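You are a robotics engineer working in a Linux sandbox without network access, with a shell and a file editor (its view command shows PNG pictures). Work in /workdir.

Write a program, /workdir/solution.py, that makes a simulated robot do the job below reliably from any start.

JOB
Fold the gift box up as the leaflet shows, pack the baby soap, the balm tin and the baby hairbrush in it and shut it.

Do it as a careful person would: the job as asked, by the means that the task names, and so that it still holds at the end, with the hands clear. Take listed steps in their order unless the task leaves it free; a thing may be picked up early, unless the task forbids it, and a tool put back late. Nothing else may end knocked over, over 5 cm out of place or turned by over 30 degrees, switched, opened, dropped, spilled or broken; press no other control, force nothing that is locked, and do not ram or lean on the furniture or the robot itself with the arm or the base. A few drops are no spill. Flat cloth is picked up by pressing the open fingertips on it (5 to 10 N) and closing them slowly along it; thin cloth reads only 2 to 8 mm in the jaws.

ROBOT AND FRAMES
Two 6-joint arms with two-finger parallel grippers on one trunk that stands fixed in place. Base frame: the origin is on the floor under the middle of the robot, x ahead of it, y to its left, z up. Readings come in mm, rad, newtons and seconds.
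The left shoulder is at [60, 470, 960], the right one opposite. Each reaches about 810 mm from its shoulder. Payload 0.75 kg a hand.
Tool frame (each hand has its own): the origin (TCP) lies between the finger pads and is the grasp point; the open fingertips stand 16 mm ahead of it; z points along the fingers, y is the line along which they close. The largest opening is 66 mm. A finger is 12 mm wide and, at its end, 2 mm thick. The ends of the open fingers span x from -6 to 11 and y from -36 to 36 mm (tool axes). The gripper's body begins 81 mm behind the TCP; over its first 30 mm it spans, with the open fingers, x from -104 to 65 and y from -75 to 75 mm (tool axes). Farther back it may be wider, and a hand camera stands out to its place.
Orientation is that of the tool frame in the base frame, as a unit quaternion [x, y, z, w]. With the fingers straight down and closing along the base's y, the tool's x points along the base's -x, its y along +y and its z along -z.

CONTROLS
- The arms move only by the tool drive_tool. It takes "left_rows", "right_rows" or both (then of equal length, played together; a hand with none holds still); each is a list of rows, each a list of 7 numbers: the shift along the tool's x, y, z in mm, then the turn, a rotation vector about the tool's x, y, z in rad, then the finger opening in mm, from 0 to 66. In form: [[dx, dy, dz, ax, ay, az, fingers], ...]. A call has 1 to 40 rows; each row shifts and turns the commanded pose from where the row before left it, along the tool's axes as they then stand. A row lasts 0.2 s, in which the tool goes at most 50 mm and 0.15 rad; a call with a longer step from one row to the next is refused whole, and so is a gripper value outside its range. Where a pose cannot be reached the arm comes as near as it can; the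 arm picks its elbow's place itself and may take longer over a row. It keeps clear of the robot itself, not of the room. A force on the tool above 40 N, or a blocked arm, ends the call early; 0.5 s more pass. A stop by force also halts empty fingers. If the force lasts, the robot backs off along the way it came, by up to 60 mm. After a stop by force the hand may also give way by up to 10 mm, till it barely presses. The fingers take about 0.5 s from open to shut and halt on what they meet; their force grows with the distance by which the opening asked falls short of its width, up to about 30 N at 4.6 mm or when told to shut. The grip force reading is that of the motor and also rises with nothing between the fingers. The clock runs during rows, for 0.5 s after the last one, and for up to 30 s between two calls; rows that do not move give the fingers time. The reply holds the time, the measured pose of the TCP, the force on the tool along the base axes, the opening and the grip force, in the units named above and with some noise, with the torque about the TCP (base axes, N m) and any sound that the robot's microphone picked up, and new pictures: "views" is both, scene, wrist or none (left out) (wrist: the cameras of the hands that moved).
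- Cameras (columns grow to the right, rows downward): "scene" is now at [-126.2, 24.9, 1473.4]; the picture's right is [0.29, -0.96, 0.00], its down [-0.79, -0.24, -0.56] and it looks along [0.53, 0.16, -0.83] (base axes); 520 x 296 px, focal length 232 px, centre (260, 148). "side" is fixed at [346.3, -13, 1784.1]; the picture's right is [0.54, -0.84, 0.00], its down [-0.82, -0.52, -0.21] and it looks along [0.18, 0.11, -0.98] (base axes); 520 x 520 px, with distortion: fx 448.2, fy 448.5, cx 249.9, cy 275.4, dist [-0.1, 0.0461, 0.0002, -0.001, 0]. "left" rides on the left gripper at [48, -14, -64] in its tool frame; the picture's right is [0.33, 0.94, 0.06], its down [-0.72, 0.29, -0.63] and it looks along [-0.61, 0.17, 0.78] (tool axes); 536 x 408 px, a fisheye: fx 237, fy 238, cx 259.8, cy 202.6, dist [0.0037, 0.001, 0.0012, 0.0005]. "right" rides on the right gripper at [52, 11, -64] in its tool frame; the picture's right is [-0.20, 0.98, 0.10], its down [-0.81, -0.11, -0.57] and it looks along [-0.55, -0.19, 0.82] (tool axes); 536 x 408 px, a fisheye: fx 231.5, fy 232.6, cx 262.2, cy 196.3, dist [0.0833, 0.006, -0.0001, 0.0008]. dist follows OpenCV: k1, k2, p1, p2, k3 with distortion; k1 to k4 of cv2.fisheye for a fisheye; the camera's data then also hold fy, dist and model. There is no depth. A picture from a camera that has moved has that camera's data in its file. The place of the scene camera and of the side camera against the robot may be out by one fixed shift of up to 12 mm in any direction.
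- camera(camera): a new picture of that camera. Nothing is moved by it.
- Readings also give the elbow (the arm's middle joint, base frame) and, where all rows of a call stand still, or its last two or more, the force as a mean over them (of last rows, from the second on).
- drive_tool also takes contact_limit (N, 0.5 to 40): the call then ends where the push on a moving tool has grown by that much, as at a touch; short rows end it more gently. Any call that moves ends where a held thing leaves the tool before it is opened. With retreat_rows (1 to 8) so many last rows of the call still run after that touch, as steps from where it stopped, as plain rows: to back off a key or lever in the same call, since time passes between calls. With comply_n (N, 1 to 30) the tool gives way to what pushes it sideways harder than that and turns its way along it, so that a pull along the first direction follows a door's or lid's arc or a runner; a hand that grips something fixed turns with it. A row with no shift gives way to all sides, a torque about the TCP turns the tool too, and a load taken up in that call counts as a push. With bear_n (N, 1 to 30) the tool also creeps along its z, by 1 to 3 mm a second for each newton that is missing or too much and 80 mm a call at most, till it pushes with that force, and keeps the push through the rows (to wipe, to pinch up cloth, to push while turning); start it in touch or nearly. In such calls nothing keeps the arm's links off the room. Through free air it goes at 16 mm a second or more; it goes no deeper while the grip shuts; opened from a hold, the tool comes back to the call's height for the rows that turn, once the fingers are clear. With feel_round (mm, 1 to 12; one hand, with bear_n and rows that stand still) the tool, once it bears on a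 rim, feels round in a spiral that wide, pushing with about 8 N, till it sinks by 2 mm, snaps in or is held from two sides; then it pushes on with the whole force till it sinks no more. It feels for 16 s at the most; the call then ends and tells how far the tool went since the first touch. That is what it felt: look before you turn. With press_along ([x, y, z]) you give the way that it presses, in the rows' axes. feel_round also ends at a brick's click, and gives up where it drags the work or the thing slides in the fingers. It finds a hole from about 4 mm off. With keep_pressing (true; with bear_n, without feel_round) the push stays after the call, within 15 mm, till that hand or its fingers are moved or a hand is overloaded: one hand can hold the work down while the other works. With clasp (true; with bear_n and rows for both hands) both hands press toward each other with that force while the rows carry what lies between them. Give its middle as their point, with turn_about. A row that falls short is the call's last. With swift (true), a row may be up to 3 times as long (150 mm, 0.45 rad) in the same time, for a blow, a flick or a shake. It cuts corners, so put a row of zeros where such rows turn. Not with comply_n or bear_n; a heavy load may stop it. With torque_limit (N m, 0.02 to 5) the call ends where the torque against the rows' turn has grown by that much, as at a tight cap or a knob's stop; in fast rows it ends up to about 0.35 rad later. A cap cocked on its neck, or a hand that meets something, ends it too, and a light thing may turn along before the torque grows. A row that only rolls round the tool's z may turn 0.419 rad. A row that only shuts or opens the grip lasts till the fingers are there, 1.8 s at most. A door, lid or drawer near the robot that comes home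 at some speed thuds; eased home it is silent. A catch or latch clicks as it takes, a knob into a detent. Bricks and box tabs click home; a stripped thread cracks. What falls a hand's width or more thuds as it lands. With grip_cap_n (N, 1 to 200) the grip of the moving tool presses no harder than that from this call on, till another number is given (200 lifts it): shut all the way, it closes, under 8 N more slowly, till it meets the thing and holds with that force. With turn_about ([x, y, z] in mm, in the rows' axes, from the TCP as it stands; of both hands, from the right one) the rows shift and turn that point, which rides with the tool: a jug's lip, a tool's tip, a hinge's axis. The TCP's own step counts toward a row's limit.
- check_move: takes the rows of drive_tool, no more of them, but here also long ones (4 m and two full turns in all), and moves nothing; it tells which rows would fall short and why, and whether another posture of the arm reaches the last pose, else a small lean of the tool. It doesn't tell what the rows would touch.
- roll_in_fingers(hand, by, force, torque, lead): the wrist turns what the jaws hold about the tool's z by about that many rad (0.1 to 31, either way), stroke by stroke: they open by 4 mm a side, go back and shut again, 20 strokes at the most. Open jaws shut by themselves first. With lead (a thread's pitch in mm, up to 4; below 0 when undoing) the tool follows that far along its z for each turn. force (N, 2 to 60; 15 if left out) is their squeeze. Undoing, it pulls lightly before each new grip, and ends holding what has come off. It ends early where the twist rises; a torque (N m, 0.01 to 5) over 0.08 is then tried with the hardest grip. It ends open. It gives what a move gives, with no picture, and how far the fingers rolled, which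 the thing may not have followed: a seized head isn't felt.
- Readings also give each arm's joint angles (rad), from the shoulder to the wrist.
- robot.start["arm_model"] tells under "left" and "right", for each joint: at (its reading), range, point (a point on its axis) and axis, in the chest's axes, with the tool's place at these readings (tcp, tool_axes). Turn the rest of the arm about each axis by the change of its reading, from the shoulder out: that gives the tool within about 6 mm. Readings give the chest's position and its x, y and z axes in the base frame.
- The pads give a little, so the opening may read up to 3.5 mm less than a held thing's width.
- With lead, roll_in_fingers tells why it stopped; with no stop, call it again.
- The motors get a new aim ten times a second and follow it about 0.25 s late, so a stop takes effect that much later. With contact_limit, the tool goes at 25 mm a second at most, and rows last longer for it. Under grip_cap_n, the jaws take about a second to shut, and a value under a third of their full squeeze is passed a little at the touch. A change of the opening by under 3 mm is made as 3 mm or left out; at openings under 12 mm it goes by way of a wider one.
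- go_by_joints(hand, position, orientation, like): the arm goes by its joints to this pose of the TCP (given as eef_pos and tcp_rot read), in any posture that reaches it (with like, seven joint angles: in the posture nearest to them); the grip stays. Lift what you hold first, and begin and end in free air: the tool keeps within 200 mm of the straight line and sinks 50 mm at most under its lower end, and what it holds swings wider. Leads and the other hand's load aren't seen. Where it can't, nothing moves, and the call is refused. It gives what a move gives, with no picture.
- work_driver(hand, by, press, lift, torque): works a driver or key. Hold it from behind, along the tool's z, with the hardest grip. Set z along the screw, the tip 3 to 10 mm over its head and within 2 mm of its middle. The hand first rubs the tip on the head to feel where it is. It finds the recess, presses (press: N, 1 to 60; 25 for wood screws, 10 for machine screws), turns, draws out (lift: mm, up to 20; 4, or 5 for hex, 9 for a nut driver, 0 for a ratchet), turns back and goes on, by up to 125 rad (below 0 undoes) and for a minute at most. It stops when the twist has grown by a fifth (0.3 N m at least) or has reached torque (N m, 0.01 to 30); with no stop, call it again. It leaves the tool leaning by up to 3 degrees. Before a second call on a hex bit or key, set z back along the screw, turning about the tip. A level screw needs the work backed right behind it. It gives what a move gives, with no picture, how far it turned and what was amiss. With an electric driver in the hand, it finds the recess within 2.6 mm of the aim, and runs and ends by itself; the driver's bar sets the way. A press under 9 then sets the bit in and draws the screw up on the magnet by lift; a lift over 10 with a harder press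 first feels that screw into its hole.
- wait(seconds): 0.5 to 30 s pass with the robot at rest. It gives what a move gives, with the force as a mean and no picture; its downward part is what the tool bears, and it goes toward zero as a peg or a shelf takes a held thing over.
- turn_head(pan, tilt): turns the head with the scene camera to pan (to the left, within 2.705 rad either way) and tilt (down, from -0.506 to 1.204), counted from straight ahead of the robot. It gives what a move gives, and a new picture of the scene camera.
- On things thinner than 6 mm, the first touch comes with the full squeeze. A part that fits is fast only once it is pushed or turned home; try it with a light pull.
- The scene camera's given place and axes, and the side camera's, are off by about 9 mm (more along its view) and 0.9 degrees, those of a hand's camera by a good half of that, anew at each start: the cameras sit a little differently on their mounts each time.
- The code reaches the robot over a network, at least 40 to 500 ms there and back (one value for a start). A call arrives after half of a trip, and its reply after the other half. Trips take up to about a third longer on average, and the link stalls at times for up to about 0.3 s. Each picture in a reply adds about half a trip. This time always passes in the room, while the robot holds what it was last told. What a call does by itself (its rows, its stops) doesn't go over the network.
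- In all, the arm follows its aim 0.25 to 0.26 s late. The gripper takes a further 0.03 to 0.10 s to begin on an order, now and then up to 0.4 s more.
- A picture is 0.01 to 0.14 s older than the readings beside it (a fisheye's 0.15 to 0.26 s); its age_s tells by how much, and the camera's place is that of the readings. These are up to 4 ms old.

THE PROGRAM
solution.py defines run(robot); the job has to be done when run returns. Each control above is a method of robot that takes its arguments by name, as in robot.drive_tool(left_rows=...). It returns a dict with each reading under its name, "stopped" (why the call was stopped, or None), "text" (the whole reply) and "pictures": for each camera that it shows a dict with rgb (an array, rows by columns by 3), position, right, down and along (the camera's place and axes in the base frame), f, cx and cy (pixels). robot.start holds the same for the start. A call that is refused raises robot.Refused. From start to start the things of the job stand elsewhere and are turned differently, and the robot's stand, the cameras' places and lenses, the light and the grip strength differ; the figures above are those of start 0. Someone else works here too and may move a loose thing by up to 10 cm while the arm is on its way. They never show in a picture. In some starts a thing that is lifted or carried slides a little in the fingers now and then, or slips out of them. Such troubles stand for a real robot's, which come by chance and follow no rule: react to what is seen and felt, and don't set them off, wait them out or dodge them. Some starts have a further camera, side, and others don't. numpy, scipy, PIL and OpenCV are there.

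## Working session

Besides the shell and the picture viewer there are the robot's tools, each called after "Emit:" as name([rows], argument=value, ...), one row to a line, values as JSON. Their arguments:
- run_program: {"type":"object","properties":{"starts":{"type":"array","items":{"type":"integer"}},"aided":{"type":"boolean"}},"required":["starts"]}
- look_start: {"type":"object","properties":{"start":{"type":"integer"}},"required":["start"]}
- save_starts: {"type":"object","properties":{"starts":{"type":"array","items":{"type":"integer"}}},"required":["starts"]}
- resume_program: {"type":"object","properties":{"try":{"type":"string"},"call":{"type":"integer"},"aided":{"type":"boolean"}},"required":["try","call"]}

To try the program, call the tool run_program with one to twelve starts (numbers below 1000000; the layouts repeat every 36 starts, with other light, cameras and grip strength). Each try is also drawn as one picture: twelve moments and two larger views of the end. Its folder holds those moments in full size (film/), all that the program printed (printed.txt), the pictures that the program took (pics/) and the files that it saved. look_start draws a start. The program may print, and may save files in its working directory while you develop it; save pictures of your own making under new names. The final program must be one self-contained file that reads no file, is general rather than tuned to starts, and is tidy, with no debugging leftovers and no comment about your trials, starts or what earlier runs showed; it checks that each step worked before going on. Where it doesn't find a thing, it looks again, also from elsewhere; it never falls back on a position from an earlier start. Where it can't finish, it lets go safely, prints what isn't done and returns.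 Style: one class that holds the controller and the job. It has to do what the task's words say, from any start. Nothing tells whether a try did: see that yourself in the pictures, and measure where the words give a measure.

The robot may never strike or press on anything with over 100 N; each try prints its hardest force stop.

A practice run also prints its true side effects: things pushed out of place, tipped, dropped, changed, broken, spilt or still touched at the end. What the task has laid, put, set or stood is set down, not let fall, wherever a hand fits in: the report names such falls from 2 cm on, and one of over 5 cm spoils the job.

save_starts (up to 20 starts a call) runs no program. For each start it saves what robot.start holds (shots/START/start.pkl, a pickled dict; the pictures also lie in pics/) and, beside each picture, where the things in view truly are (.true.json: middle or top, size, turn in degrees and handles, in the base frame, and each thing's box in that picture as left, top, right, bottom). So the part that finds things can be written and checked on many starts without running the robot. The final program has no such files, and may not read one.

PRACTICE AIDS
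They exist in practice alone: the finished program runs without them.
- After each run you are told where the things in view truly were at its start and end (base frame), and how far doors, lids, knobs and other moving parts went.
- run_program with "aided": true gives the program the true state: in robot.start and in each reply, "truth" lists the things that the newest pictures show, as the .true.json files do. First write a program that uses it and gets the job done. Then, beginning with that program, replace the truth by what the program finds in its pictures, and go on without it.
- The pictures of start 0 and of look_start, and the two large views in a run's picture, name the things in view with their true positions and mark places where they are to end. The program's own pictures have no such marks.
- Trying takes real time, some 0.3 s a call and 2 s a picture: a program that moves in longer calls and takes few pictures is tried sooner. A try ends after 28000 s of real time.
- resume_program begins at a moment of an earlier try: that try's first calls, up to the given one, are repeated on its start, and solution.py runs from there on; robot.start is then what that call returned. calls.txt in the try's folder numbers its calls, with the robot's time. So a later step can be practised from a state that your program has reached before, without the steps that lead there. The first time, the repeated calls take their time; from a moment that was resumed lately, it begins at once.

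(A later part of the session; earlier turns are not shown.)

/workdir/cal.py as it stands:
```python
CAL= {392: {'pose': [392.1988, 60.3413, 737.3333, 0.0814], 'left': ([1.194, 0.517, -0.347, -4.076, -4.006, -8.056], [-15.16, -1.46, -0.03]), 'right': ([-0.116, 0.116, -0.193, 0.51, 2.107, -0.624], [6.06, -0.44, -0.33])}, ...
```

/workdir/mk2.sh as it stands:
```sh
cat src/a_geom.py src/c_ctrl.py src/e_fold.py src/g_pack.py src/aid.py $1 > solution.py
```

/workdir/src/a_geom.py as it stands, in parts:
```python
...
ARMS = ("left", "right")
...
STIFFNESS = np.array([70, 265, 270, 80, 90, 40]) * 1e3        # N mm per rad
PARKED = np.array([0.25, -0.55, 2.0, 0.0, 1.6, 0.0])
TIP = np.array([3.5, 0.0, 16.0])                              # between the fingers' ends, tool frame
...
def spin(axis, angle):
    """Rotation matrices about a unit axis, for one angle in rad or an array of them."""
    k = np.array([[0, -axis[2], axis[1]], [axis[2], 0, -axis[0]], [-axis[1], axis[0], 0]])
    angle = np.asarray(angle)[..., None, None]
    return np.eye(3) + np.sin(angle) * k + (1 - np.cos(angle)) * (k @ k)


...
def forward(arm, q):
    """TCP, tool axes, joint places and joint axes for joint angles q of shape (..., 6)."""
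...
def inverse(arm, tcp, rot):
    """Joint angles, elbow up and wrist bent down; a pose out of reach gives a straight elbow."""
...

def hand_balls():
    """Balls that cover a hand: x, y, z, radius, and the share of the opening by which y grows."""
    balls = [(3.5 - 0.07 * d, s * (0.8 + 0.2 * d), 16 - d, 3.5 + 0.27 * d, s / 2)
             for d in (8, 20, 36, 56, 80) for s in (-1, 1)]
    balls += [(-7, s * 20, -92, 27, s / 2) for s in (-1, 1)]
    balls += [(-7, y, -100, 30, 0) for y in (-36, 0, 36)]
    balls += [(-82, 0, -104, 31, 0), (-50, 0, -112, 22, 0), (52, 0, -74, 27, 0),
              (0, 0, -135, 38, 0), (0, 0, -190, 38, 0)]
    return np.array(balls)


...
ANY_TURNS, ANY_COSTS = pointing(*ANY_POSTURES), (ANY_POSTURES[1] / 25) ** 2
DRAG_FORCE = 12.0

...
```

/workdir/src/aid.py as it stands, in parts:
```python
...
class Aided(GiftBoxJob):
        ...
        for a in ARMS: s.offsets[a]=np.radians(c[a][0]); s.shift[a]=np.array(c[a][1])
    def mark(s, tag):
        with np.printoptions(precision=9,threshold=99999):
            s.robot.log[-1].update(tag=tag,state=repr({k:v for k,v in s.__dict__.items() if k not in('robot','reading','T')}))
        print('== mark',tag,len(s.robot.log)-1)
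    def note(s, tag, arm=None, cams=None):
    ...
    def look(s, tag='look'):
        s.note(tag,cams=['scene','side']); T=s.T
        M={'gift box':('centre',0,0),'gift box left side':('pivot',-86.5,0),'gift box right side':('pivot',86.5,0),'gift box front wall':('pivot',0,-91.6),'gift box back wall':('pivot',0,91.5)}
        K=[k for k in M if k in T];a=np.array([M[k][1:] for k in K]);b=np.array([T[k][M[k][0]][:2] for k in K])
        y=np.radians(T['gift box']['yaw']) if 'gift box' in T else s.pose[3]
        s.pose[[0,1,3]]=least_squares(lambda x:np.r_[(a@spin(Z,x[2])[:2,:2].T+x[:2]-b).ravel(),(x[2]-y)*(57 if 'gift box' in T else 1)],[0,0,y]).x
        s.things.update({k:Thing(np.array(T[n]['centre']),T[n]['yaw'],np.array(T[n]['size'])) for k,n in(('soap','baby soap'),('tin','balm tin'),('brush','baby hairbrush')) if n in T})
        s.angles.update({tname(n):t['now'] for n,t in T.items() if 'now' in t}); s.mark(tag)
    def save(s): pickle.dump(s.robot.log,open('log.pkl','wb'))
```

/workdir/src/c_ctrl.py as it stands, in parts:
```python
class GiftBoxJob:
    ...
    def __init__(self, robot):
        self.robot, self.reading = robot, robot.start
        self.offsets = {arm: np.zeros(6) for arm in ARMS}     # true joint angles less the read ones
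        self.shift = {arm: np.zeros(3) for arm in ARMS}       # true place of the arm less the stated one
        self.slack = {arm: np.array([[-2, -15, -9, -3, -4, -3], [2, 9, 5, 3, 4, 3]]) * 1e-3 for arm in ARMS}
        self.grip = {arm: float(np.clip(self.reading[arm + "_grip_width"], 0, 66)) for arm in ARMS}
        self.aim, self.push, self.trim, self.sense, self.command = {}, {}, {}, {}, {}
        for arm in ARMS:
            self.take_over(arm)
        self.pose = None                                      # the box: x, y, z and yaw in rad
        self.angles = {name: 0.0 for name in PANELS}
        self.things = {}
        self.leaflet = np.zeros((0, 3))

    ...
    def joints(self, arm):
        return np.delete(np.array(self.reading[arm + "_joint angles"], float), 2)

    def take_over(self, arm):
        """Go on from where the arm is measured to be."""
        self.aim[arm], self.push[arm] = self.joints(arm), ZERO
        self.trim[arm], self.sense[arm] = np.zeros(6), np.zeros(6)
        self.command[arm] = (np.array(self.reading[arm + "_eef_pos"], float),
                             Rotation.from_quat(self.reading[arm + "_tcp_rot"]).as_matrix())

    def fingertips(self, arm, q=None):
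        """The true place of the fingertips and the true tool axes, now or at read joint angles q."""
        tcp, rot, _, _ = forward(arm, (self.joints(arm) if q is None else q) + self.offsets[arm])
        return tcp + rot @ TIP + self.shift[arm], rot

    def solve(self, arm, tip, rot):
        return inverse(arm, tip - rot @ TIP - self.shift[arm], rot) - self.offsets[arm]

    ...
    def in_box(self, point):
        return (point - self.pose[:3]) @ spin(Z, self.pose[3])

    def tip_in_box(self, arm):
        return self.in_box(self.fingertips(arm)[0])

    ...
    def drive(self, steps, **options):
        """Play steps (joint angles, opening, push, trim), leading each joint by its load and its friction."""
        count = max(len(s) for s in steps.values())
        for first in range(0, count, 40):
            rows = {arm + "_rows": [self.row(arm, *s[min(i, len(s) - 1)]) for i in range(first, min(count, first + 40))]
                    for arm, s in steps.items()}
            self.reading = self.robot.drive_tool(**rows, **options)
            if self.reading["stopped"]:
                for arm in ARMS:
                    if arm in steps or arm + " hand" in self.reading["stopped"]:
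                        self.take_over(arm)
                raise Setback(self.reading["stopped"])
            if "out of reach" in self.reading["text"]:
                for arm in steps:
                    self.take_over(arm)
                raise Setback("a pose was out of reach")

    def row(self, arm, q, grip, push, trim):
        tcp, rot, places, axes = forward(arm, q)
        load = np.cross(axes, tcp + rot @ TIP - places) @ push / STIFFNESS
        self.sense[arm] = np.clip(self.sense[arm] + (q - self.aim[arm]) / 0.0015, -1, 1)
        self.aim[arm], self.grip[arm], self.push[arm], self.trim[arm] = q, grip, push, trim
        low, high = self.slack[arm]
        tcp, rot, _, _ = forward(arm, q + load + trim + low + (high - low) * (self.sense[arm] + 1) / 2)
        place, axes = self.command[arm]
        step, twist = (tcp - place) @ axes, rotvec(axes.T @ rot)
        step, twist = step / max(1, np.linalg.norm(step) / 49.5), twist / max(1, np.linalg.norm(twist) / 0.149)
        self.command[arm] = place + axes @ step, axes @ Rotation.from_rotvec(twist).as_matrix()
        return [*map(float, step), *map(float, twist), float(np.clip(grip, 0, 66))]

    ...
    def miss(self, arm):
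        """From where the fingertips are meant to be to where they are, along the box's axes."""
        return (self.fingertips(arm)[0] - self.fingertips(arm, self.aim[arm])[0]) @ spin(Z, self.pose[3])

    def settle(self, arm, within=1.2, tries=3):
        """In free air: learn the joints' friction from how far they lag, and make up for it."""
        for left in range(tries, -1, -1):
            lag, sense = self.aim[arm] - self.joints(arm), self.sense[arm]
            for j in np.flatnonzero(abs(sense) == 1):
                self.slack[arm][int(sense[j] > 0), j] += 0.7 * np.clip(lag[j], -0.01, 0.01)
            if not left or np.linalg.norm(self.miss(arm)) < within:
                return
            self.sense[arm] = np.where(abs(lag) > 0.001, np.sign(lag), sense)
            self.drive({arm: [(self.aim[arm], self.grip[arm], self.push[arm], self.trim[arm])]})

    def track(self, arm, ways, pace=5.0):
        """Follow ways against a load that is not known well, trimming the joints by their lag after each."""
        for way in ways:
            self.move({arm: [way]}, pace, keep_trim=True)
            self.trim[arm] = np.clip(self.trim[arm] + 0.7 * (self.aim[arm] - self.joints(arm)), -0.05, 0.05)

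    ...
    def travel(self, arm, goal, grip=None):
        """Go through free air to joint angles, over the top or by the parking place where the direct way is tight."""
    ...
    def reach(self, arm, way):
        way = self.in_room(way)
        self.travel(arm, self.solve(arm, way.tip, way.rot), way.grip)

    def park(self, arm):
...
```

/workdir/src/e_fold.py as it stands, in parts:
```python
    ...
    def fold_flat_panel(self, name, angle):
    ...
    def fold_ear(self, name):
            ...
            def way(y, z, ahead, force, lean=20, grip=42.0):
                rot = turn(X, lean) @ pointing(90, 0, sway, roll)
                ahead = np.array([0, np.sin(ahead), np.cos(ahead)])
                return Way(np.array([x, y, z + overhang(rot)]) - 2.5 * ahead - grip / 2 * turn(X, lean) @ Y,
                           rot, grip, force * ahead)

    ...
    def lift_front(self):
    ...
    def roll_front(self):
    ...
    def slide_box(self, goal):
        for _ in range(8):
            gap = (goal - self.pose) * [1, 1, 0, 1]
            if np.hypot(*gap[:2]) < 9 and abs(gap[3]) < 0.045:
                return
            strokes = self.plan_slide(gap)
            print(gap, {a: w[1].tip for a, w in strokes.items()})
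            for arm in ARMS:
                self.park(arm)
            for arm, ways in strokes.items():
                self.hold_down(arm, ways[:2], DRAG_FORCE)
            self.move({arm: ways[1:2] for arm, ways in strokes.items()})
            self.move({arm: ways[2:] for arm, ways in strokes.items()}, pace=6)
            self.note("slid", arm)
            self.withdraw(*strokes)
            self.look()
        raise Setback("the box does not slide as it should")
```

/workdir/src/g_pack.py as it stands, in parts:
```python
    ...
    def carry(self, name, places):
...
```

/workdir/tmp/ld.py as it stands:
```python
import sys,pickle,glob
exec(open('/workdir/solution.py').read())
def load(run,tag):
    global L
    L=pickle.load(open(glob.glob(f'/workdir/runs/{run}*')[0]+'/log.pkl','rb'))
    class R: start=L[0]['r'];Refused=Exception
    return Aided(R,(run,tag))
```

```bash
cd /workdir && export OMP_NUM_THREADS=1
python3 - <<'E'
p='src/c_ctrl.py';s=open(p).read()
s=s.replace("count = max(len(s) for s in steps.values())\n","count = max(len(s) for s in steps.values()) + 2       # the last rows stand still\n")
s=s.replace("self.slack = {arm: np.array([[-2, -15, -9, -3, -4, -3], [2, 9, 5, 3, 4, 3]]) * 1e-3 for arm in ARMS}","self.slack = {arm: SLACK.copy() for arm in ARMS}")
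open(p,'w').write(s)
p='src/a_geom.py';s=open(p).read()
s=s.replace("PARKED =","SLACK = np.array([[-2, -15, -9, -3, -4, -3], [2, 9, 5, 3, 4, 3]]) * 1e-3   # the joints' lag, going down and up\nPARKED =").replace("DRAG_FORCE = 12.0","DRAG_FORCE = 19.0")
open(p,'w').write(s)
p='src/e_fold.py';s=open(p).read()
s=s.replace("np.hypot(*gap[:2]) < 9 and abs(gap[3]) < 0.045","np.hypot(*gap[:2]) < 13 and abs(gap[3]) < 0.06")
s=s.replace('''            print(gap, {a: w[1].tip for a, w in strokes.items()})\n''','')
open(p,'w').write(s)
p='src/aid.py';s=open(p).read()
s=s.replace("    def mark(s, tag):",'''    def drive(s, steps, **o):
        super().drive(steps, **o)
        s.robot.log[-1]['cmd']={a:dict(qc=inverse(a,*s.command[a]),aim=s.aim[a].copy(),push=s.push[a],sense=s.sense[a].copy()) for a in steps}
    def mark(s, tag):''').replace("print('== mark',tag,len(s.robot.log)-1)","pass")
open(p,'w').write(s)
E
cat > x.py <<'E'
def run(robot):
    j=Aided(robot,('026','left front ear'));j.slack={a:SLACK.copy() for a in ARMS}
    try:
        j.slide_box(np.array([420,20,0,np.radians(0)])); j.look('moved')
        for n in ('right front ear','left back ear','right back ear'):
            j.fold_ear(n); j.look(n)
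        j.lift_front(); j.look('lifted')
        j.roll_front(); j.look('rolled')
    finally: j.save();print({a:j.slack[a]*1e3 for a in ARMS})
E
sh mk2.sh x.py
```

```text
(no output)
```

Emit:
resume_program(try="026_start32", call=147, aided=true)

```text
start 32: the program ran to its end; ended at 566 s after 157 calls; force stops 0; side effects: none; picture: runs/030_start32/film.png
truly, at the start (base frame, mm): gift box middle [457.0, 95.0, 740.0], turned 14.0 degrees; baby soap middle [346.0, -157.0, 750.0], turned 79.0 degrees; gift box inside top [457.0, 97.0, 741.0], turned 14.0 degrees; balm tin middle [319.0, -75.0, 748.0], turned 162.0 degrees; baby hairbrush middle [639.0, -236.0, 748.0], turned 158.0 degrees; gift box left side middle [349.0, 68.0, 740.0], turned to 0.0 degrees (shut 90.0, open 0.0); gift box left back ear middle [322.0, 181.0, 740.0], turned to 0.0 degrees (shut 90.0, open 0.0); gift box left front ear middle [378.0, -46.0, 740.0], turned to -0.0 degrees (shut 90.0, open 0.0); gift box inner wall middle [498.0, -72.0, 740.0], turned to 0.0 degrees (shut 90.0, open 0.0); gift box back wall middle [429.0, 208.0, 740.0], turned to -0.0 degrees (shut 90.0, open 0.0); gift box front wall middle [485.0, -18.0, 740.0], turned to -0.0 degrees (shut 90.0, open 0.0); gift box wall top middle [492.0, -45.0, 740.0], turned to -0.0 degrees (shut 90.0, open 0.0); gift box right side middle [565.0, 122.0, 740.0], turned to 0.0 degrees (shut 90.0, open 0.0); gift box left lid wing middle [304.0, 294.0, 740.0], turned to 0.0 degrees (shut 90.0, open 0.0); gift box lid middle [402.0, 315.0, 740.0], turned to 0.0 degrees (shut 90.0, open 0.0); gift box right back ear middle [537.0, 234.0, 740.0], turned to 0.0 degrees (shut 90.0, open 0.0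)
truly, at the end (base frame, mm): gift box middle [439.0, 17.0, 740.0], turned 2.0 degrees; baby soap middle [402.0, -270.0, 750.0], turned 13.0 degrees; gift box inside top [439.0, 19.0, 741.0], turned 2.0 degrees; balm tin middle [520.0, -318.0, 748.0], turned -29.0 degrees; baby hairbrush middle [639.0, -236.0, 748.0], turned 158.0 degrees; gift box right back ear middle [506.0, 114.0, 772.0], turned to 78.6 degrees (shut 90.0, open 0.0); gift box back wall middle [434.0, 133.0, 740.0], turned to 0.0 degrees (shut 90.0, open 0.0); gift box right front ear middle [527.0, -94.0, 767.0], turned to 26.1 degrees (shut 90.0, open 0.0); gift box left back ear middle [365.0, 108.0, 772.0], turned to 78.3 degrees (shut 90.0, open 0.0); gift box front wall middle [444.0, -99.0, 740.0], turned to 0.0 degrees (shut 90.0, open 0.0); gift box wall top middle [445.0, -127.0, 740.0], turned to -0.0 degrees (shut 90.0, open 0.0); gift box inner wall middle [446.0, -154.0, 740.0], turned to 0.0 degrees (shut 90.0, open 0.0); gift box left front ear middle [374.0, -82.0, 772.0], turned to 73.2 degrees (shut 90.0, open 0.0); gift box right side middle [534.0, 21.0, 762.0], turned to 68.0 degrees (shut 90.0, open 0.0); gift box left side middle [344.0, 13.0, 763.0], turned to 69.7 degrees (shut 90.0, open 0.0); gift box lid middle [429.0, 244.0, 740.0], turned to -0.0 degrees (shut 90.0, open 0.0)
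truly, parts that move: gift box left side turns from 90 (shut) to 0 (open) degrees: 0 at the start, 0 to 76.7 on the way, 69.7 at the end; gift box left back ear turns from 90 (shut) to 0 (open) degrees: 0 at the start, -0.9 to 141.9 on the way, 78.3 at the end; gift box left front ear turns from 90 (shut) to 0 (open) degrees: -0 at the start, -0 to 73.5 on the way, 73.2 at the end; gift box inner wall turns from 90 (shut) to 0 (open) degrees: 0 at the start, 0 to 0.1 on the way, 0 at the end; gift box back wall turns from 90 (shut) to 0 (open) degrees: -0 at the start, -0 to -0 on the way, 0 at the end; gift box front wall turns from 90 (shut) to 0 (open) degrees: -0 at the start, -0 to -0 on the way, 0 at the end; gift box wall top turns from 90 (shut) to 0 (open) degrees: -0 at the start, -0.1 to -0 on the way, -0 at the end; gift box right side turns from 90 (shut) to 0 (open) degrees: 0 at the start, 0 to 76.4 on the way, 68 at the end
#17 slid r:m(3,-8,-1) F(6,-0,10) l:m(-2,0,-1) F(-6,9,18) box(-32,-32,0,-9,t0)
#20 look box(-30,-34,0,-9,t0)
#37 slid r:m(0,-5,-1) F(5,0,4) l:m(-1,1,-1) F(-1,7,9) box(-13,-9,0,-3,t0)
#40 look box(-13,-9,0,-3,t0)
#42 moved 
1.752612603434535 right [ 0.    0.45 -0.89] [77.13 35.    1.9 ] [ 0.17 -0.2  -0.97]
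#58 ear r:m(8,6,12) F(0,0,1) l:m(1,1,0) F(-3,3,14) Rfrontear=35 box(2,-2,0,-0,t0)
#63 right front ear Rfrontear=26 Rside=71 box(2,-1,0,1,t0)
4.77111975314452 left [-0.22 -0.13 -0.97] [-67.32 -35.     2.67] [ 0.17  0.2  -0.97]
#79 ear l:m(0,-1,-0) F(0,0,0) r:m(3,5,-1) F(1,0,9) Lbackear=142 Lside=70 
#84 left back ear Lbackear=78 Lside=70 
5.674709541690082 left [ 0.13 -0.22 -0.97] [ 70.91 -35.     3.12] [-0.04  0.36 -0.93]
#97 ear l:m(1,2,0) F(-2,2,0) r:m(3,1,-1) F(-4,-3,9) Rbackear=141 box(8,2,0,2,t0)
#102 right back ear Rbackear=79 Rside=68 box(10,3,0,2,t0)
3.0011397448693455 right [  0.  -91.6   0. ] [ 0.    0.14 -0.99] [  0.   -20.     3.15] [-0.06 -0.35 -0.93]
#114 edge r:m(-7,28,6) F(-1,-2,1) l:m(-2,1,1) F(-6,12,24) 
0.0
#119 lifted 
11.20858303675415 right [ 0.    0.34 -0.94] [ 0.   60.    3.12] [-0.03 -0.36 -0.93]
#133 roll r:m(1,14,16) F(-2,-1,-0) l:m(-2,2,0) F(-1,2,20) 
#135 roll r:m(-5,11,2) F(-2,-3,-0) l:m(-2,2,0) F(-3,1,21) 
#137 roll r:m(3,1,-3) F(-2,-3,1) l:m(-2,2,0) F(-1,2,21) 
#139 roll r:m(4,-6,-4) F(-3,-1,1) l:m(-2,2,0) F(-1,2,20) 
#141 roll r:m(3,-7,-3) F(-2,-2,2) l:m(-2,2,0) F(-1,2,20) 
#143 roll r:m(-2,-5,-1) F(-2,-2,2) l:m(-2,2,0) F(-2,1,20) 
#145 roll r:m(-0,-1,-0) F(-2,-2,-0) l:m(-2,2,0) F(-1,1,22) 
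#147 roll r:m(1,-0,2) F(-3,-4,1) l:m(-2,2,0) F(-1,2,20) 
#149 roll r:m(2,1,3) F(-3,-3,0) l:m(-2,2,0) F(-2,2,21) 
#151 roll r:m(1,3,3) F(-2,-3,1) l:m(-2,2,0) F(-1,2,21) 
#153 pinch r:m(5,-13,-4) F(-1,-0,-1) l:m(-2,2,0) F(-1,2,21) 
0.0
#157 rolled box(1,3,0,-0,t0)
{'left': array([[-25.06, -25.5 ,   2.51, -21.37,  -9.56,  -7.73],
       [  4.67,   6.42,  19.07,   4.05,   0.36,   8.1 ]]), 'right': array([[ 10.35, -32.63, -32.85, -17.97, -27.12,  46.  ],
       [ 39.13,  -4.16,  30.12, -12.86,  -2.09,  54.43]])}
```

```bash
cd /workdir && cat runs/030*/printed.txt | head -24
```

```text
#17 slid r:m(3,-8,-1) F(6,-0,10) l:m(-2,0,-1) F(-6,9,18) box(-32,-32,0,-9,t0)
#20 look box(-30,-34,0,-9,t0)
#37 slid r:m(0,-5,-1) F(5,0,4) l:m(-1,1,-1) F(-1,7,9) box(-13,-9,0,-3,t0)
#40 look box(-13,-9,0,-3,t0)
#42 moved 
1.752612603434535 right [ 0.    0.45 -0.89] [77.13 35.    1.9 ] [ 0.17 -0.2  -0.97]
#58 ear r:m(8,6,12) F(0,0,1) l:m(1,1,0) F(-3,3,14) Rfrontear=35 box(2,-2,0,-0,t0)
#63 right front ear Rfrontear=26 Rside=71 box(2,-1,0,1,t0)
4.77111975314452 left [-0.22 -0.13 -0.97] [-67.32 -35.     2.67] [ 0.17  0.2  -0.97]
#79 ear l:m(0,-1,-0) F(0,0,0) r:m(3,5,-1) F(1,0,9) Lbackear=142 Lside=70 
#84 left back ear Lbackear=78 Lside=70 
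5.674709541690082 left [ 0.13 -0.22 -0.97] [ 70.91 -35.     3.12] [-0.04  0.36 -0.93]
#97 ear l:m(1,2,0) F(-2,2,0) r:m(3,1,-1) F(-4,-3,9) Rbackear=141 box(8,2,0,2,t0)
#102 right back ear Rbackear=79 Rside=68 box(10,3,0,2,t0)
3.0011397448693455 right [  0.  -91.6   0. ] [ 0.    0.14 -0.99] [  0.   -20.     3.15] [-0.06 -0.35 -0.93]
#114 edge r:m(-7,28,6) F(-1,-2,1) l:m(-2,1,1) F(-6,12,24) 
0.0
#119 lifted 
11.20858303675415 right [ 0.    0.34 -0.94] [ 0.   60.    3.12] [-0.03 -0.36 -0.93]
#133 roll r:m(1,14,16) F(-2,-1,-0) l:m(-2,2,0) F(-1,2,20) 
#135 roll r:m(-5,11,2) F(-2,-3,-0) l:m(-2,2,0) F(-3,1,21) 
#137 roll r:m(3,1,-3) F(-2,-3,1) l:m(-2,2,0) F(-1,2,21) 
#139 roll r:m(4,-6,-4) F(-3,-1,1) l:m(-2,2,0) F(-1,2,20) 
#141 roll r:m(3,-7,-3) F(-2,-2,2) l:m(-2,2,0) F(-1,2,20) 
```

```bash
cd /workdir && export OMP_NUM_THREADS=1 && cat > tmp/sy.py <<'E'
exec(open('/workdir/tmp/ld.py').read())
L=pickle.load(open(glob.glob(f'/workdir/runs/{sys.argv[1]}*')[0]+'/log.pkl','rb'))
for a in ARMS:
    D=[(i,e['cmd'][a],np.delete(np.array(e['r'][a+'_joint angles']),2)) for i,e in enumerate(L) if a in e.get('cmd',{}) and not e['cmd'][a]['push'].any()]
    qc=np.array([d[1]['qc'] for d in D]);q=np.array([d[2] for d in D]);se=np.array([d[1]['sense'] for d in D])
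    p,R,_,_=forward(a,qc)
    def res(x):
        E=Rotation.from_rotvec(x[3:6]*1e-3).as_matrix()
        return ((inverse(a,(p-[400,0,800])@E.T+[400,0,800]+x[:3],E@R)-q)*1e3-se*x[6:12]-np.r_[0,x[12:14],0,0,0]).ravel()
    r=least_squares(res,np.zeros(14),loss='soft_l1',f_scale=3)
    print(a,len(D),r.x,'\n raw',((qc-q)*1e3).std(0),'fit',np.median(abs(r.fun.reshape(-1,6)),0))
    if len(sys.argv)>2:
        for d,e in list(zip(D,r.fun.reshape(-1,6)))[::3]: print(d[0],((d[1]['qc']-d[2])*1e3).round(),e.round())
E
python3 tmp/sy.py 030 1
```

```text
left 33 [  4.21  -3.97  11.18 -16.51 -12.1    3.56   0.04  14.3    7.52   2.77   3.98   2.4  -17.47  -8.08] 
 raw [ 5.49 15.69 10.54  6.92  7.84  6.22] fit [2.27 3.97 2.3  1.7  2.53 2.69]
1 [  5.   2.  -0. -17.   2.   0.] [-9. 22.  1. -0. -6. -6.]
21 [ 19.   8.  -7. -19.  11.  11.] [ 5. 28. -6. -2.  3.  5.]
44 [ -2.   8. -15.  -5.   7.   3.] [ -4.   3. -18.  -4.  10.   2.]
47 [ 1.  2. 14.  1. -9. -7.] [ 0. -4. -4.  2.  3. -3.]
64 [ 17.   8.  -3. -18.   5.   6.] [ 2. 28. -2. -1. -3. -0.]
73 [ 1.  9. 10.  1.  2. -6.] [ 0. -1. -0.  0.  8. -1.]
80 [ -3. -18.  11.  -4.  -5.  -6.] [-3.  1.  1. -2.  3. -3.]
92 [  1.   2.   7.  -4. -13.  -5.] [ 0. -5.  6.  0. -3. -1.]
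99 [  3. -26.  -5. -12.   1.   2.] [ 2. -5. -0. -1.  0. -0.]
117 [  5. -27.  -3.  -6.  -3.   1.] [ 4. -4. -7. -2.  0.  3.]
123 [  6. -27.  21.  -7. -14.  -1.] [ 5. -7. 10. -1. -6. -0.]
right 43 [ 12.72  -8.82   9.19  16.75 -12.14   9.4    0.08  14.22   7.17   1.84   3.19   1.06 -17.52  -7.55] 
 raw [25.32 20.3  24.31  6.98 21.33 24.19] fit [1.97 2.84 3.04 1.88 2.43 2.91]
2 [103. -29.  14. -27.  24. 115.] [-3. 27. -1.  1. -2.  1.]
22 [108. -36.  15. -30.  26. 117.] [-2. 20.  1. -2.  1.  1.]
43 [120. -27.   8. -35.  28. 126.] [ 7. 28. -5. -3.  2.  8.]
52 [ 32. -47.  40. -18. -34.  36.] [ 4. -6. -4. -2. -1.  0.]
59 [ 27.  -6.  16. -13. -25.  35.] [-3. -0. -1.  3. -1. -7.]
66 [ 34.  26. -25. -25.  13.  67.] [-0.  2.  2. -0. -7.  6.]
69 [ 36.  22. -33. -16.  21.  59.] [ 2. -3. 10.  1. -6.  1.]
87 [ 28.  -2.  22. -14. -26.  35.] [ 1. -3. -1. -1. -6. -4.]
90 [ 26. -28.  13. -15. -12.  37.] [-2. -5. -0.  2. -3. -5.]
107 [ 32.   5.  -3. -18.  -8.  58.] [-4.  2. -3.  0. -1. -0.]
110 [ 36. -30.  17. -18. -10.  54.] [-1. -4.  3.  1. -2. -7.]
117 [ 35. -28.   5. -26.  -2.  66.] [-1.  0.  3. -3. -1. 10.]
127 [ 35.  -3.  24. -18. -25.  59.] [-3.  2. -5. -3.  3.  6.]
130 [ 40.  -5.  31. -11. -28.  52.] [ 2. -0.  2.  4.  0. -2.]
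155 [ 29. -17. -17. -13.  10.  41.] [-1. -1. -1. -1. -2. -1.]
```

```bash
cd /workdir && export OMP_NUM_THREADS=1 && python3 - <<'E'
p='src/a_geom.py';s=open(p).read()
s=s.replace('''def hand_balls():''','''def lag_terms(arm, q, sense):
    """How the joints' lag depends on an error in the commanded pose, on sag, on friction and on a local rest."""
    tcp, _, places, axes = forward(arm, q)
    jacobian = np.hstack([np.cross(axes, WORK_PLACE - places), axes]).T
    masses = np.array([0.3 * places[1] + 0.7 * places[2], (places[2] + places[3]) / 2, (places[3] + tcp) / 2])
    moments = np.cross(axes[:, None], masses - places[:, None])[..., 2] / 1000
    weight = (moments * [[0, 0, 0], [1, 1, 1], [0, 1, 1], [0, 0, 1], [0, 0, 1], [0, 0, 0]]).sum(1)
    return np.hstack([np.linalg.inv(jacobian), np.diag(weight), np.diag(sense), np.eye(6)])


def hand_balls():''')
s=s.replace("PARKED =","WORK_PLACE = np.array([400.0, 0, 800])\nPARKED =")
open(p,'w').write(s)
E
sh mk2.sh x.py; cat > tmp/sy.py <<'E'
exec(open('/workdir/tmp/ld.py').read())
for run in sys.argv[1:]:
  for f in glob.glob(f'/workdir/runs/{run}*'):
    L=pickle.load(open(f+'/log.pkl','rb'))
    for a in ARMS:
        D=[(e['cmd'][a],np.delete(np.array(e['r'][a+'_joint angles']),2)) for i,e in enumerate(L) if a in e.get('cmd',{}) and not e['cmd'][a]['push'].any()]
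        H=np.vstack([lag_terms(a,(q+c['qc'])/2,c['sense'])[:,:18] for c,q in D]);y=np.concatenate([c['qc']-q for c,q in D])
        S=np.r_[1,1,1,[1e-3]*15]
        r=least_squares(lambda x:np.r_[(H@(x*S)-y)*1e3,x/100],np.zeros(18),loss='soft_l1',f_scale=3)
        print(f[-12:],a,len(D),r.x.round(1),np.median(abs(r.fun[:-18].reshape(-1,6)),0).round(1))
        q=np.delete(np.array(L[0]['r'][a+'_joint angles']),2)
E
python3 tmp/sy.py 030
```

```text
/030_start32 left 33 [ -4.6   4.1 -13.2  18.   16.5  -3.3  -0.   23.6  15.7 -92.7  92.6  -0.    0.2  15.4   7.6   2.6   4.1   2.3] [2.2 2.2 2.  1.4 2.5 2.4]
/030_start32 right 43 [-12.5   8.8  -9.8 -18.1  12.7  -9.1   0.   19.2  12.2  55.3  96.3   0.    0.2  14.9   6.8   1.9   3.6   1. ] [2.  1.9 2.2 1.8 2.6 3.6]
```

```bash
cd /workdir && export OMP_NUM_THREADS=1
python3 - <<'E'
p='src/a_geom.py';s=open(p).read()
a=s.index("SLACK =");b=s.index("WORK_PLACE =")
s=s[:a]+'''LAG = np.r_[np.zeros(6), 0, -21, -14, -45, -94, 0, 0.5, 15, 7, 2.2, 3.8, 1.6, np.zeros(6)] * 1e-3   # see lag_terms
LAG_SPREAD = np.r_[[8e3] * 3, [20] * 3, 0, 5, 5, 40, 30, 0, 1.5, 4, 3, 2, 2, 2, 1.5, [3] * 5] * 1e-3
'''+s[b:]
s=s.replace("moments = np.cross(axes[:, None], masses - places[:, None])[..., 2] / 1000","moments = -np.cross(axes[:, None], masses - places[:, None])[..., 2] / 1000")
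open(p,'w').write(s)
p='src/c_ctrl.py';s=open(p).read()
s=s.replace("        self.slack = {arm: SLACK.copy() for arm in ARMS}\n","        self.lag = {arm: LAG.copy() for arm in ARMS}\n        self.lag_doubt = {arm: np.diag(LAG_SPREAD ** 2) for arm in ARMS}\n")
s=s.replace('''        self.command[arm] = (np.array(self.reading[arm + "_eef_pos"], float),
                             Rotation.from_quat(self.reading[arm + "_tcp_rot"]).as_matrix())
''','''        self.forget_lag(arm, np.r_[:6, 18:24])
        self.command[arm] = forward(arm, self.aim[arm] + self.lead(arm))[:2]

    def forget_lag(self, arm, terms):
        doubt = self.lag_doubt[arm]
        self.lag[arm][terms] = doubt[terms] = doubt[:, terms] = 0
        doubt[terms, terms] = LAG_SPREAD[terms] ** 2

    def lead(self, arm):
        return lag_terms(arm, self.aim[arm], self.sense[arm]) @ self.lag[arm]

    def learn_lag(self, arm):
        """A Kalman step on how far the joints, at rest in free air, are from their aim."""
        terms, doubt = lag_terms(arm, self.aim[arm], self.sense[arm]), self.lag_doubt[arm]
        noise = 0.001 + LAG[12:18] * (1 - abs(self.sense[arm]))
        gain = doubt @ terms.T @ np.linalg.inv(terms @ doubt @ terms.T + np.diag(noise ** 2))
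        self.lag[arm] += gain @ (self.aim[arm] + self.trim[arm] - self.joints(arm))
        self.lag_doubt[arm] = doubt - gain @ terms @ doubt
''')
s=s.replace('''        low, high = self.slack[arm]
        tcp, rot, _, _ = forward(arm, q + load + trim + low + (high - low) * (self.sense[arm] + 1) / 2)
''','''        tcp, rot, _, _ = forward(arm, q + load + trim + self.lead(arm))
''')
a=s.index("    def settle(");b=s.index("    def track(")
s=s[:a]+'''    def settle(self, arm, within=1.2, tries=3):
        """In free air: learn how the joints lag, and make up for it."""
        for left in range(tries, -1, -1):
            self.learn_lag(arm)
            if not left or np.linalg.norm(self.miss(arm)) < within:
                return
            lag = self.aim[arm] - self.joints(arm)
            self.sense[arm] = np.where(abs(lag) > 0.001, np.sign(lag), self.sense[arm])
            self.drive({arm: [(self.aim[arm], self.grip[arm], self.push[arm], self.trim[arm])]})

'''+s[b:]
s=s.replace('''        self.travel(arm, self.solve(arm, way.tip, way.rot), way.grip)
''','''        self.forget_lag(arm, np.r_[18:24])
        self.travel(arm, self.solve(arm, way.tip, way.rot), way.grip)
        self.settle(arm, within=6)
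''')
open(p,'w').write(s)
p='src/aid.py';s=open(p).read()
s=s.replace("    def mark(s, tag):",'''    def settle(s, arm, **k):
        m=np.linalg.norm(s.miss(arm));n=len(s.robot.log);super().settle(arm,**k);s.robot.log[0].setdefault('settle',[]).append((arm[0],round(m,1),round(np.linalg.norm(s.miss(arm)),1),len(s.robot.log)-n))
    def mark(s, tag):''')
open(p,'w').write(s)
E
cat > x.py <<'E'
def run(robot):
    j=Aided(robot)
    try:
        j.look('0')
        for n,xy in (('soap',(380,-300)),('tin',(490,-310))):
            j.carry(n,[(0,*j.in_box(np.r_[xy,0])[:2],h) for h in range(0,360,45)]); j.look(n)
        j.slide_box(np.array([430,50,0,np.radians(3)])); j.look('moved')
        for n in ('right side','left side'):
            j.fold_flat_panel(n,146); j.look(n)
        j.slide_box(np.array([410,20,0,np.radians(0)])); j.look('moved')
        for n in ('left front ear','right front ear','left back ear','right back ear'):
            j.fold_ear(n); j.look(n)
        j.lift_front(); j.look('lifted')
        j.roll_front(); j.look('rolled')
    finally: j.save()
E
sh mk2.sh x.py; cat > pr.sh <<'E'
d=$(ls -d /workdir/runs/* | tail -1); head -c ${1:-3000} $d/printed.txt
E
```

```text
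(no output)
```

Emit:
run_program(starts=[32], aided=true)

```text
start 32: the program crashed; ended at 238 s after 117 calls; force stops 0; side effects: gift box is still touched; picture: runs/031_start32/film.png
truly, at the start (base frame, mm): gift box middle [457.0, 95.0, 740.0], turned 14.0 degrees; baby soap middle [346.0, -157.0, 750.0], turned 79.0 degrees; gift box inside top [457.0, 97.0, 741.0], turned 14.0 degrees; balm tin middle [319.0, -75.0, 748.0], turned 162.0 degrees; baby hairbrush middle [639.0, -236.0, 748.0], turned 158.0 degrees; gift box left side middle [349.0, 68.0, 740.0], turned to 0.0 degrees (shut 90.0, open 0.0); gift box left back ear middle [322.0, 181.0, 740.0], turned to 0.0 degrees (shut 90.0, open 0.0); gift box left front ear middle [378.0, -46.0, 740.0], turned to -0.0 degrees (shut 90.0, open 0.0); gift box inner wall middle [498.0, -72.0, 740.0], turned to 0.0 degrees (shut 90.0, open 0.0); gift box back wall middle [429.0, 208.0, 740.0], turned to -0.0 degrees (shut 90.0, open 0.0); gift box front wall middle [485.0, -18.0, 740.0], turned to -0.0 degrees (shut 90.0, open 0.0); gift box wall top middle [492.0, -45.0, 740.0], turned to -0.0 degrees (shut 90.0, open 0.0); gift box right side middle [565.0, 122.0, 740.0], turned to 0.0 degrees (shut 90.0, open 0.0); gift box left lid wing middle [304.0, 294.0, 740.0], turned to 0.0 degrees (shut 90.0, open 0.0); gift box lid middle [402.0, 315.0, 740.0], turned to 0.0 degrees (shut 90.0, open 0.0); gift box right back ear middle [537.0, 234.0, 740.0], turned to 0.0 degrees (shut 90.0, open 0.0)
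truly, at the end (base frame, mm): gift box middle [429.0, 60.0, 740.0], turned 12.0 degrees; baby soap middle [380.0, -302.0, 750.0], turned 14.0 degrees; gift box inside top [429.0, 62.0, 741.0], turned 12.0 degrees; baby hairbrush middle [639.0, -236.0, 748.0], turned 158.0 degrees; gift box right back ear middle [514.0, 196.0, 740.0], turned to 0.0 degrees (shut 90.0, open 0.0); gift box right side middle [538.0, 83.0, 740.0], turned to 0.7 degrees (shut 90.0, open 0.0); gift box back wall middle [405.0, 174.0, 740.0], turned to 0.0 degrees (shut 90.0, open 0.0); gift box left side middle [320.0, 38.0, 740.0], turned to 0.0 degrees (shut 90.0, open 0.0); gift box left back ear middle [297.0, 151.0, 740.0], turned to 0.1 degrees (shut 90.0, open 0.0); gift box front wall middle [453.0, -53.0, 740.0], turned to 0.1 degrees (shut 90.0, open 0.0); gift box right lid wing middle [481.0, 307.0, 740.0], turned to 0.0 degrees (shut 90.0, open 0.0); gift box wall top middle [458.0, -81.0, 740.0], turned to -0.0 degrees (shut 90.0, open 0.0); gift box left front ear middle [344.0, -77.0, 740.0], turned to 0.0 degrees (shut 90.0, open 0.0); gift box right front ear middle [562.0, -32.0, 740.0], turned to 0.0 degrees (shut 90.0, open 0.0); gift box lid middle [382.0, 283.0, 740.0], turned to -0.0 degrees (shut 90.0, open 0.0); gift box inner wall middle [464.0, -108.0, 740.0], turned to 0.0 degrees (shut 90.0, open 0.0)
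truly, parts that move: gift box left side turns from 90 (shut) to 0 (open) degrees: 0 at the start, 0 to 0 on the way, 0 at the end; gift box left back ear turns from 90 (shut) to 0 (open) degrees: 0 at the start, 0 to 0.1 on the way, 0.1 at the end; gift box left front ear turns from 90 (shut) to 0 (open) degrees: -0 at the start, -0 to -0 on the way, 0 at the end; gift box inner wall turns from 90 (shut) to 0 (open) degrees: 0 at the start, 0 to 0.1 on the way, 0 at the end; gift box back wall turns from 90 (shut) to 0 (open) degrees: -0 at the start, -0 to -0 on the way, 0 at the end; gift box front wall turns from 90 (shut) to 0 (open) degrees: -0 at the start, -0.1 to 0.1 on the way, 0.1 at the end; gift box wall top turns from 90 (shut) to 0 (open) degrees: -0 at the start, -0.1 to -0 on the way, -0 at the end; gift box right side turns from 90 (shut) to 0 (open) degrees: 0 at the start, 0 to 13.9 on the way, 0.7 at the end
#2 0 
soap 0.013612499999995316 right [ 0.  0. -1.] [-170.02 -364.78    2.  ]
45.1
45.1 [-1.72 -1.62  0.7 ]
#14 soap 
tin 0.013612499999995316 right [ 0.  0. -1.] [ -65.66 -400.93    2.  ]
44.6
44.6 [-2.12  0.97 -0.24]
#27 tin 
#44 slid r:m(3,2,-1) F(7,3,11) l:m(1,-0,-1) F(-3,4,7) box(-23,-24,0,-6,t0)
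#47 look box(-18,-20,0,-6,t0)
#65 slid r:m(3,3,-1) F(6,4,10) l:m(-1,-3,-0) F(-3,1,3) box(-12,-9,0,-1,t0)
#68 look box(-9,-6,0,-0,t0)
#85 slid r:m(2,2,-1) F(6,3,9) l:m(-0,-2,-0) F(-4,3,4) box(-3,-10,0,-2,t0)
#88 look box(-1,-7,0,-1,t0)
#90 moved 
9.841176371870521 left [86.5 70.   0. ] [-0.12 -0.53 -0.84] [-15.   35.    3.7] [ 0.29  0.35 -0.89]
#104 edge l:m(-1,2,0) F(17,-3,4) r:m(-1,-0,-1) F(-11,-5,22) 
#114 edge l:m(-5,2,1) F(9,2,9) r:m(-1,1,-2) F(-8,1,20) box(-4,3,0,4,t0)
Traceback (most recent call last):
  File "solution.py", line 832, in run
    j.fold_flat_panel(n,146); j.look(n)
    ~~~~~~~~~~~~~~~~~^^^^^^^
  File "solution.py", line 585, in fold_flat_panel
    raise Setback(f"the {name} keeps slipping off the finger")
<run_path>.Setback: the right side keeps slipping off the finger
```

```bash
cd /workdir && sh pr.sh 1800; python3 -c "
import pickle,glob
print(*['%s%.0f>%.1f/%d'%x for x in pickle.load(open(sorted(glob.glob('runs/*'))[-1]+'/log.pkl','rb'))[0]['settle']])"
```

```text
#2 0 
soap 0.013612499999995316 right [ 0.  0. -1.] [-170.02 -364.78    2.  ]
45.1
45.1 [-1.72 -1.62  0.7 ]
#14 soap 
tin 0.013612499999995316 right [ 0.  0. -1.] [ -65.66 -400.93    2.  ]
44.6
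44.6 [-2.12  0.97 -0.24]
#27 tin 
#44 slid r:m(3,2,-1) F(7,3,11) l:m(1,-0,-1) F(-3,4,7) box(-23,-24,0,-6,t0)
#47 look box(-18,-20,0,-6,t0)
#65 slid r:m(3,3,-1) F(6,4,10) l:m(-1,-3,-0) F(-3,1,3) box(-12,-9,0,-1,t0)
#68 look box(-9,-6,0,-0,t0)
#85 slid r:m(2,2,-1) F(6,3,9) l:m(-0,-2,-0) F(-4,3,4) box(-3,-10,0,-2,t0)
#88 look box(-1,-7,0,-1,t0)
#90 moved 
9.841176371870521 left [86.5 70.   0. ] [-0.12 -0.53 -0.84] [-15.   35.    3.7] [ 0.29  0.35 -0.89]
#104 edge l:m(-1,2,0) F(17,-3,4) r:m(-1,-0,-1) F(-11,-5,22) 
#114 edge l:m(-5,2,1) F(9,2,9) r:m(-1,1,-2) F(-8,1,20) box(-4,3,0,4,t0)
Traceback (most recent call last):
  File "solution.py", line 832, in run
    j.fold_flat_panel(n,146); j.look(n)
    ~~~~~~~~~~~~~~~~~^^^^^^^
  File "solution.py", line 585, in fold_flat_panel
    raise Setback(f"the {name} keeps slipping off the finger")
<run_path>.Setback: the right side keeps slipping off the finger
r4>4.4/0 r2>1.5/0 r2>2.0/0 r2>2.0/0 r1>0.7/0 r2>1.5/0 r3>2.9/0 r3>1.9/2 l6>3.1/1 l8>4.2/3 r2>2.5/0 r21>12.9/3 l8>5.3/1 l10>1.9/3 r4>4.1/0 r19>10.1/3 l11>2.1/1 l5>1.9/2 r3>3.3/0 r18>9.1/3 r9>3.0/1 r2>2.3/0 l24>3.2/1 l2>3.7/3 l5>1.3/3
```

```bash
cd /workdir && export OMP_NUM_THREADS=1 && cat > tmp/tr.py <<'E'
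exec(open('/workdir/tmp/ld.py').read())
j=load(sys.argv[1],sys.argv[2])
I=lambda a,f='%.0f':','.join(f%x for x in a)
for i in range(int(sys.argv[3]),min(len(L),int(sys.argv[4]))):
    if 'left_joint angles' not in L[i]['r']: continue
    j.reading=L[i]['r'];Rz=spin(Z,j.pose[3]);C=L[i].get('cmd',{})
    print(i,*[f"| {a[0]}({I(j.tip_in_box(a),'%.1f')}) F({I(np.array(j.reading[a+'_force'])@Rz)})"+(f" aim({I(j.in_box(j.fingertips(a,C[a]['aim'])[0]))}) P({I(C[a]['push']@Rz)})"+(f" lag({I((C[a]['qc']-j.joints(a))*1e3)}) s({I(C[a]['sense'])})" if len(sys.argv)>5 else '') if a in C else '') for a in ARMS if a in C or len(sys.argv)<6])
E
python3 tmp/tr.py 031 tin 28 42 1;python3 tmp/tr.py 031 moved 99 110
```

```text
28 | r(-313.8,-446.9,329.9) F(2,-0,1) aim(-314,-448,329) P(0,0,0) lag(-10,-16,-5,8,6,-11) s(-1,-1,1,1,1,-1)
29 | l(-4.1,333.7,66.6) F(-1,-1,2) aim(-0,333,71) P(0,0,0) lag(-9,-6,-10,14,8,-10) s(-1,1,1,1,-1,1)
30 | l(0.7,334.0,74.3) F(0,-1,-2) aim(-0,333,71) P(0,0,0) lag(-3,-27,-19,10,5,-8) s(-1,-1,-1,1,1,-1)
31 | l(0.2,326.3,4.7) F(-0,0,2) aim(-0,333,8) P(5,-8,-19) lag(3,-10,3,13,-8,-11) s(-1,1,1,1,-1,-1)
32 | l(-0.6,328.2,4.6) F(2,-1,-1) aim(-0,333,8) P(5,-8,-19) lag(-4,-31,2,4,-1,-8) s(-1,-1,1,-1,1,-1)
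33 | l(0.0,327.9,6.2) F(2,-1,-1) aim(-0,333,8) P(5,-8,-19) lag(-8,-34,3,17,4,-17) s(-1,-1,1,1,1,-1)
34 | l(0.7,329.0,7.5) F(2,-1,-3) aim(-0,333,8) P(5,-8,-19) lag(-7,-32,2,18,7,-19) s(-1,-1,1,1,1,-1)
35 | l(-5.5,339.2,1.0) F(0,-3,11) aim(-0,333,1) P(0,0,-19) lag(-11,5,2,13,-1,-14) s(-1,1,1,1,-1,-1)
36 | r(1.6,-170.1,74.7) F(-4,-2,1) aim(0,-170,73) P(0,0,0) lag(1,-16,-3,-1,-13,-1) s(1,1,-1,-1,-1,1)
37 | r(-16.8,-179.7,0.6) F(-10,-6,30) aim(0,-170,10) P(-8,-4,-19) lag(4,38,12,2,-21,0) s(1,1,1,-1,-1,1)
38 | r(-10.0,-178.2,1.3) F(-12,-8,27) aim(0,-170,10) P(-8,-4,-19) lag(6,37,-6,8,-13,3) s(1,1,-1,-1,-1,1)
39 | r(-8.0,-177.1,0.2) F(-13,-11,26) aim(0,-170,10) P(-8,-4,-19) lag(9,29,-4,4,-21,13) s(1,1,-1,1,-1,1)
40 | r(-6.1,-176.7,0.6) F(-7,-6,14) aim(0,-170,10) P(-8,-4,-19) lag(11,5,-8,3,-16,9) s(1,-1,-1,-1,-1,1)
41 | r(5.5,-174.9,0.7) F(-11,-8,23) aim(0,-170,3) P(0,0,-19) lag(13,21,-7,13,-16,1) s(1,1,-1,-1,-1,1)
99 | l(126.9,70.6,11.2) F(-3,1,2) aim(127,70,10) P(0,0,0) | r(-15.3,35.3,2.2) F(-1,-2,20)
100 | l(128.3,69.8,12.0) F(-1,1,2) aim(127,70,10) P(0,0,0) | r(-15.3,35.3,2.2) F(-1,-1,19)
101 | l(127.0,68.5,13.0) F(0,1,0) aim(127,70,10) P(0,0,0) | r(-15.3,35.3,2.2) F(-0,-1,19)
102 | l(116.9,72.1,3.5) F(10,-4,4) aim(118,70,4) P(-6,0,-5) | r(-15.4,35.2,2.1) F(-1,-2,21)
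103 | l(116.8,72.3,4.1) F(17,-3,4) aim(118,70,4) P(-12,0,-7) | r(-15.8,34.7,2.5) F(-11,-5,22) aim(-15,35,4) P(7,-0,-19)
105 | l(111.3,78.1,10.9) F(16,0,-2) aim(116,72,12) P(-12,0,2) | r(-16.5,35.8,2.4) F(-12,-4,22)
106 | l(67.3,55.4,10.5) F(3,-2,-2) aim(110,78,18) P(-13,0,2) | r(-17.4,36.4,2.4) F(-8,-0,22)
107 | l(112.6,72.8,12.9) F(-3,1,2) aim(117,70,14) P(0,0,0) | r(-17.5,37.9,1.8) F(-1,-1,24) aim(-15,35,4) P(0,0,-19)
108 | l(125.8,74.9,9.3) F(-2,1,1) aim(127,70,10) P(0,0,0) | r(-17.5,37.9,1.8) F(0,-0,24)
109 | l(126.3,71.4,9.1) F(-3,2,2) aim(127,70,10) P(0,0,0) | r(-17.5,37.9,1.8) F(-1,1,23)
```

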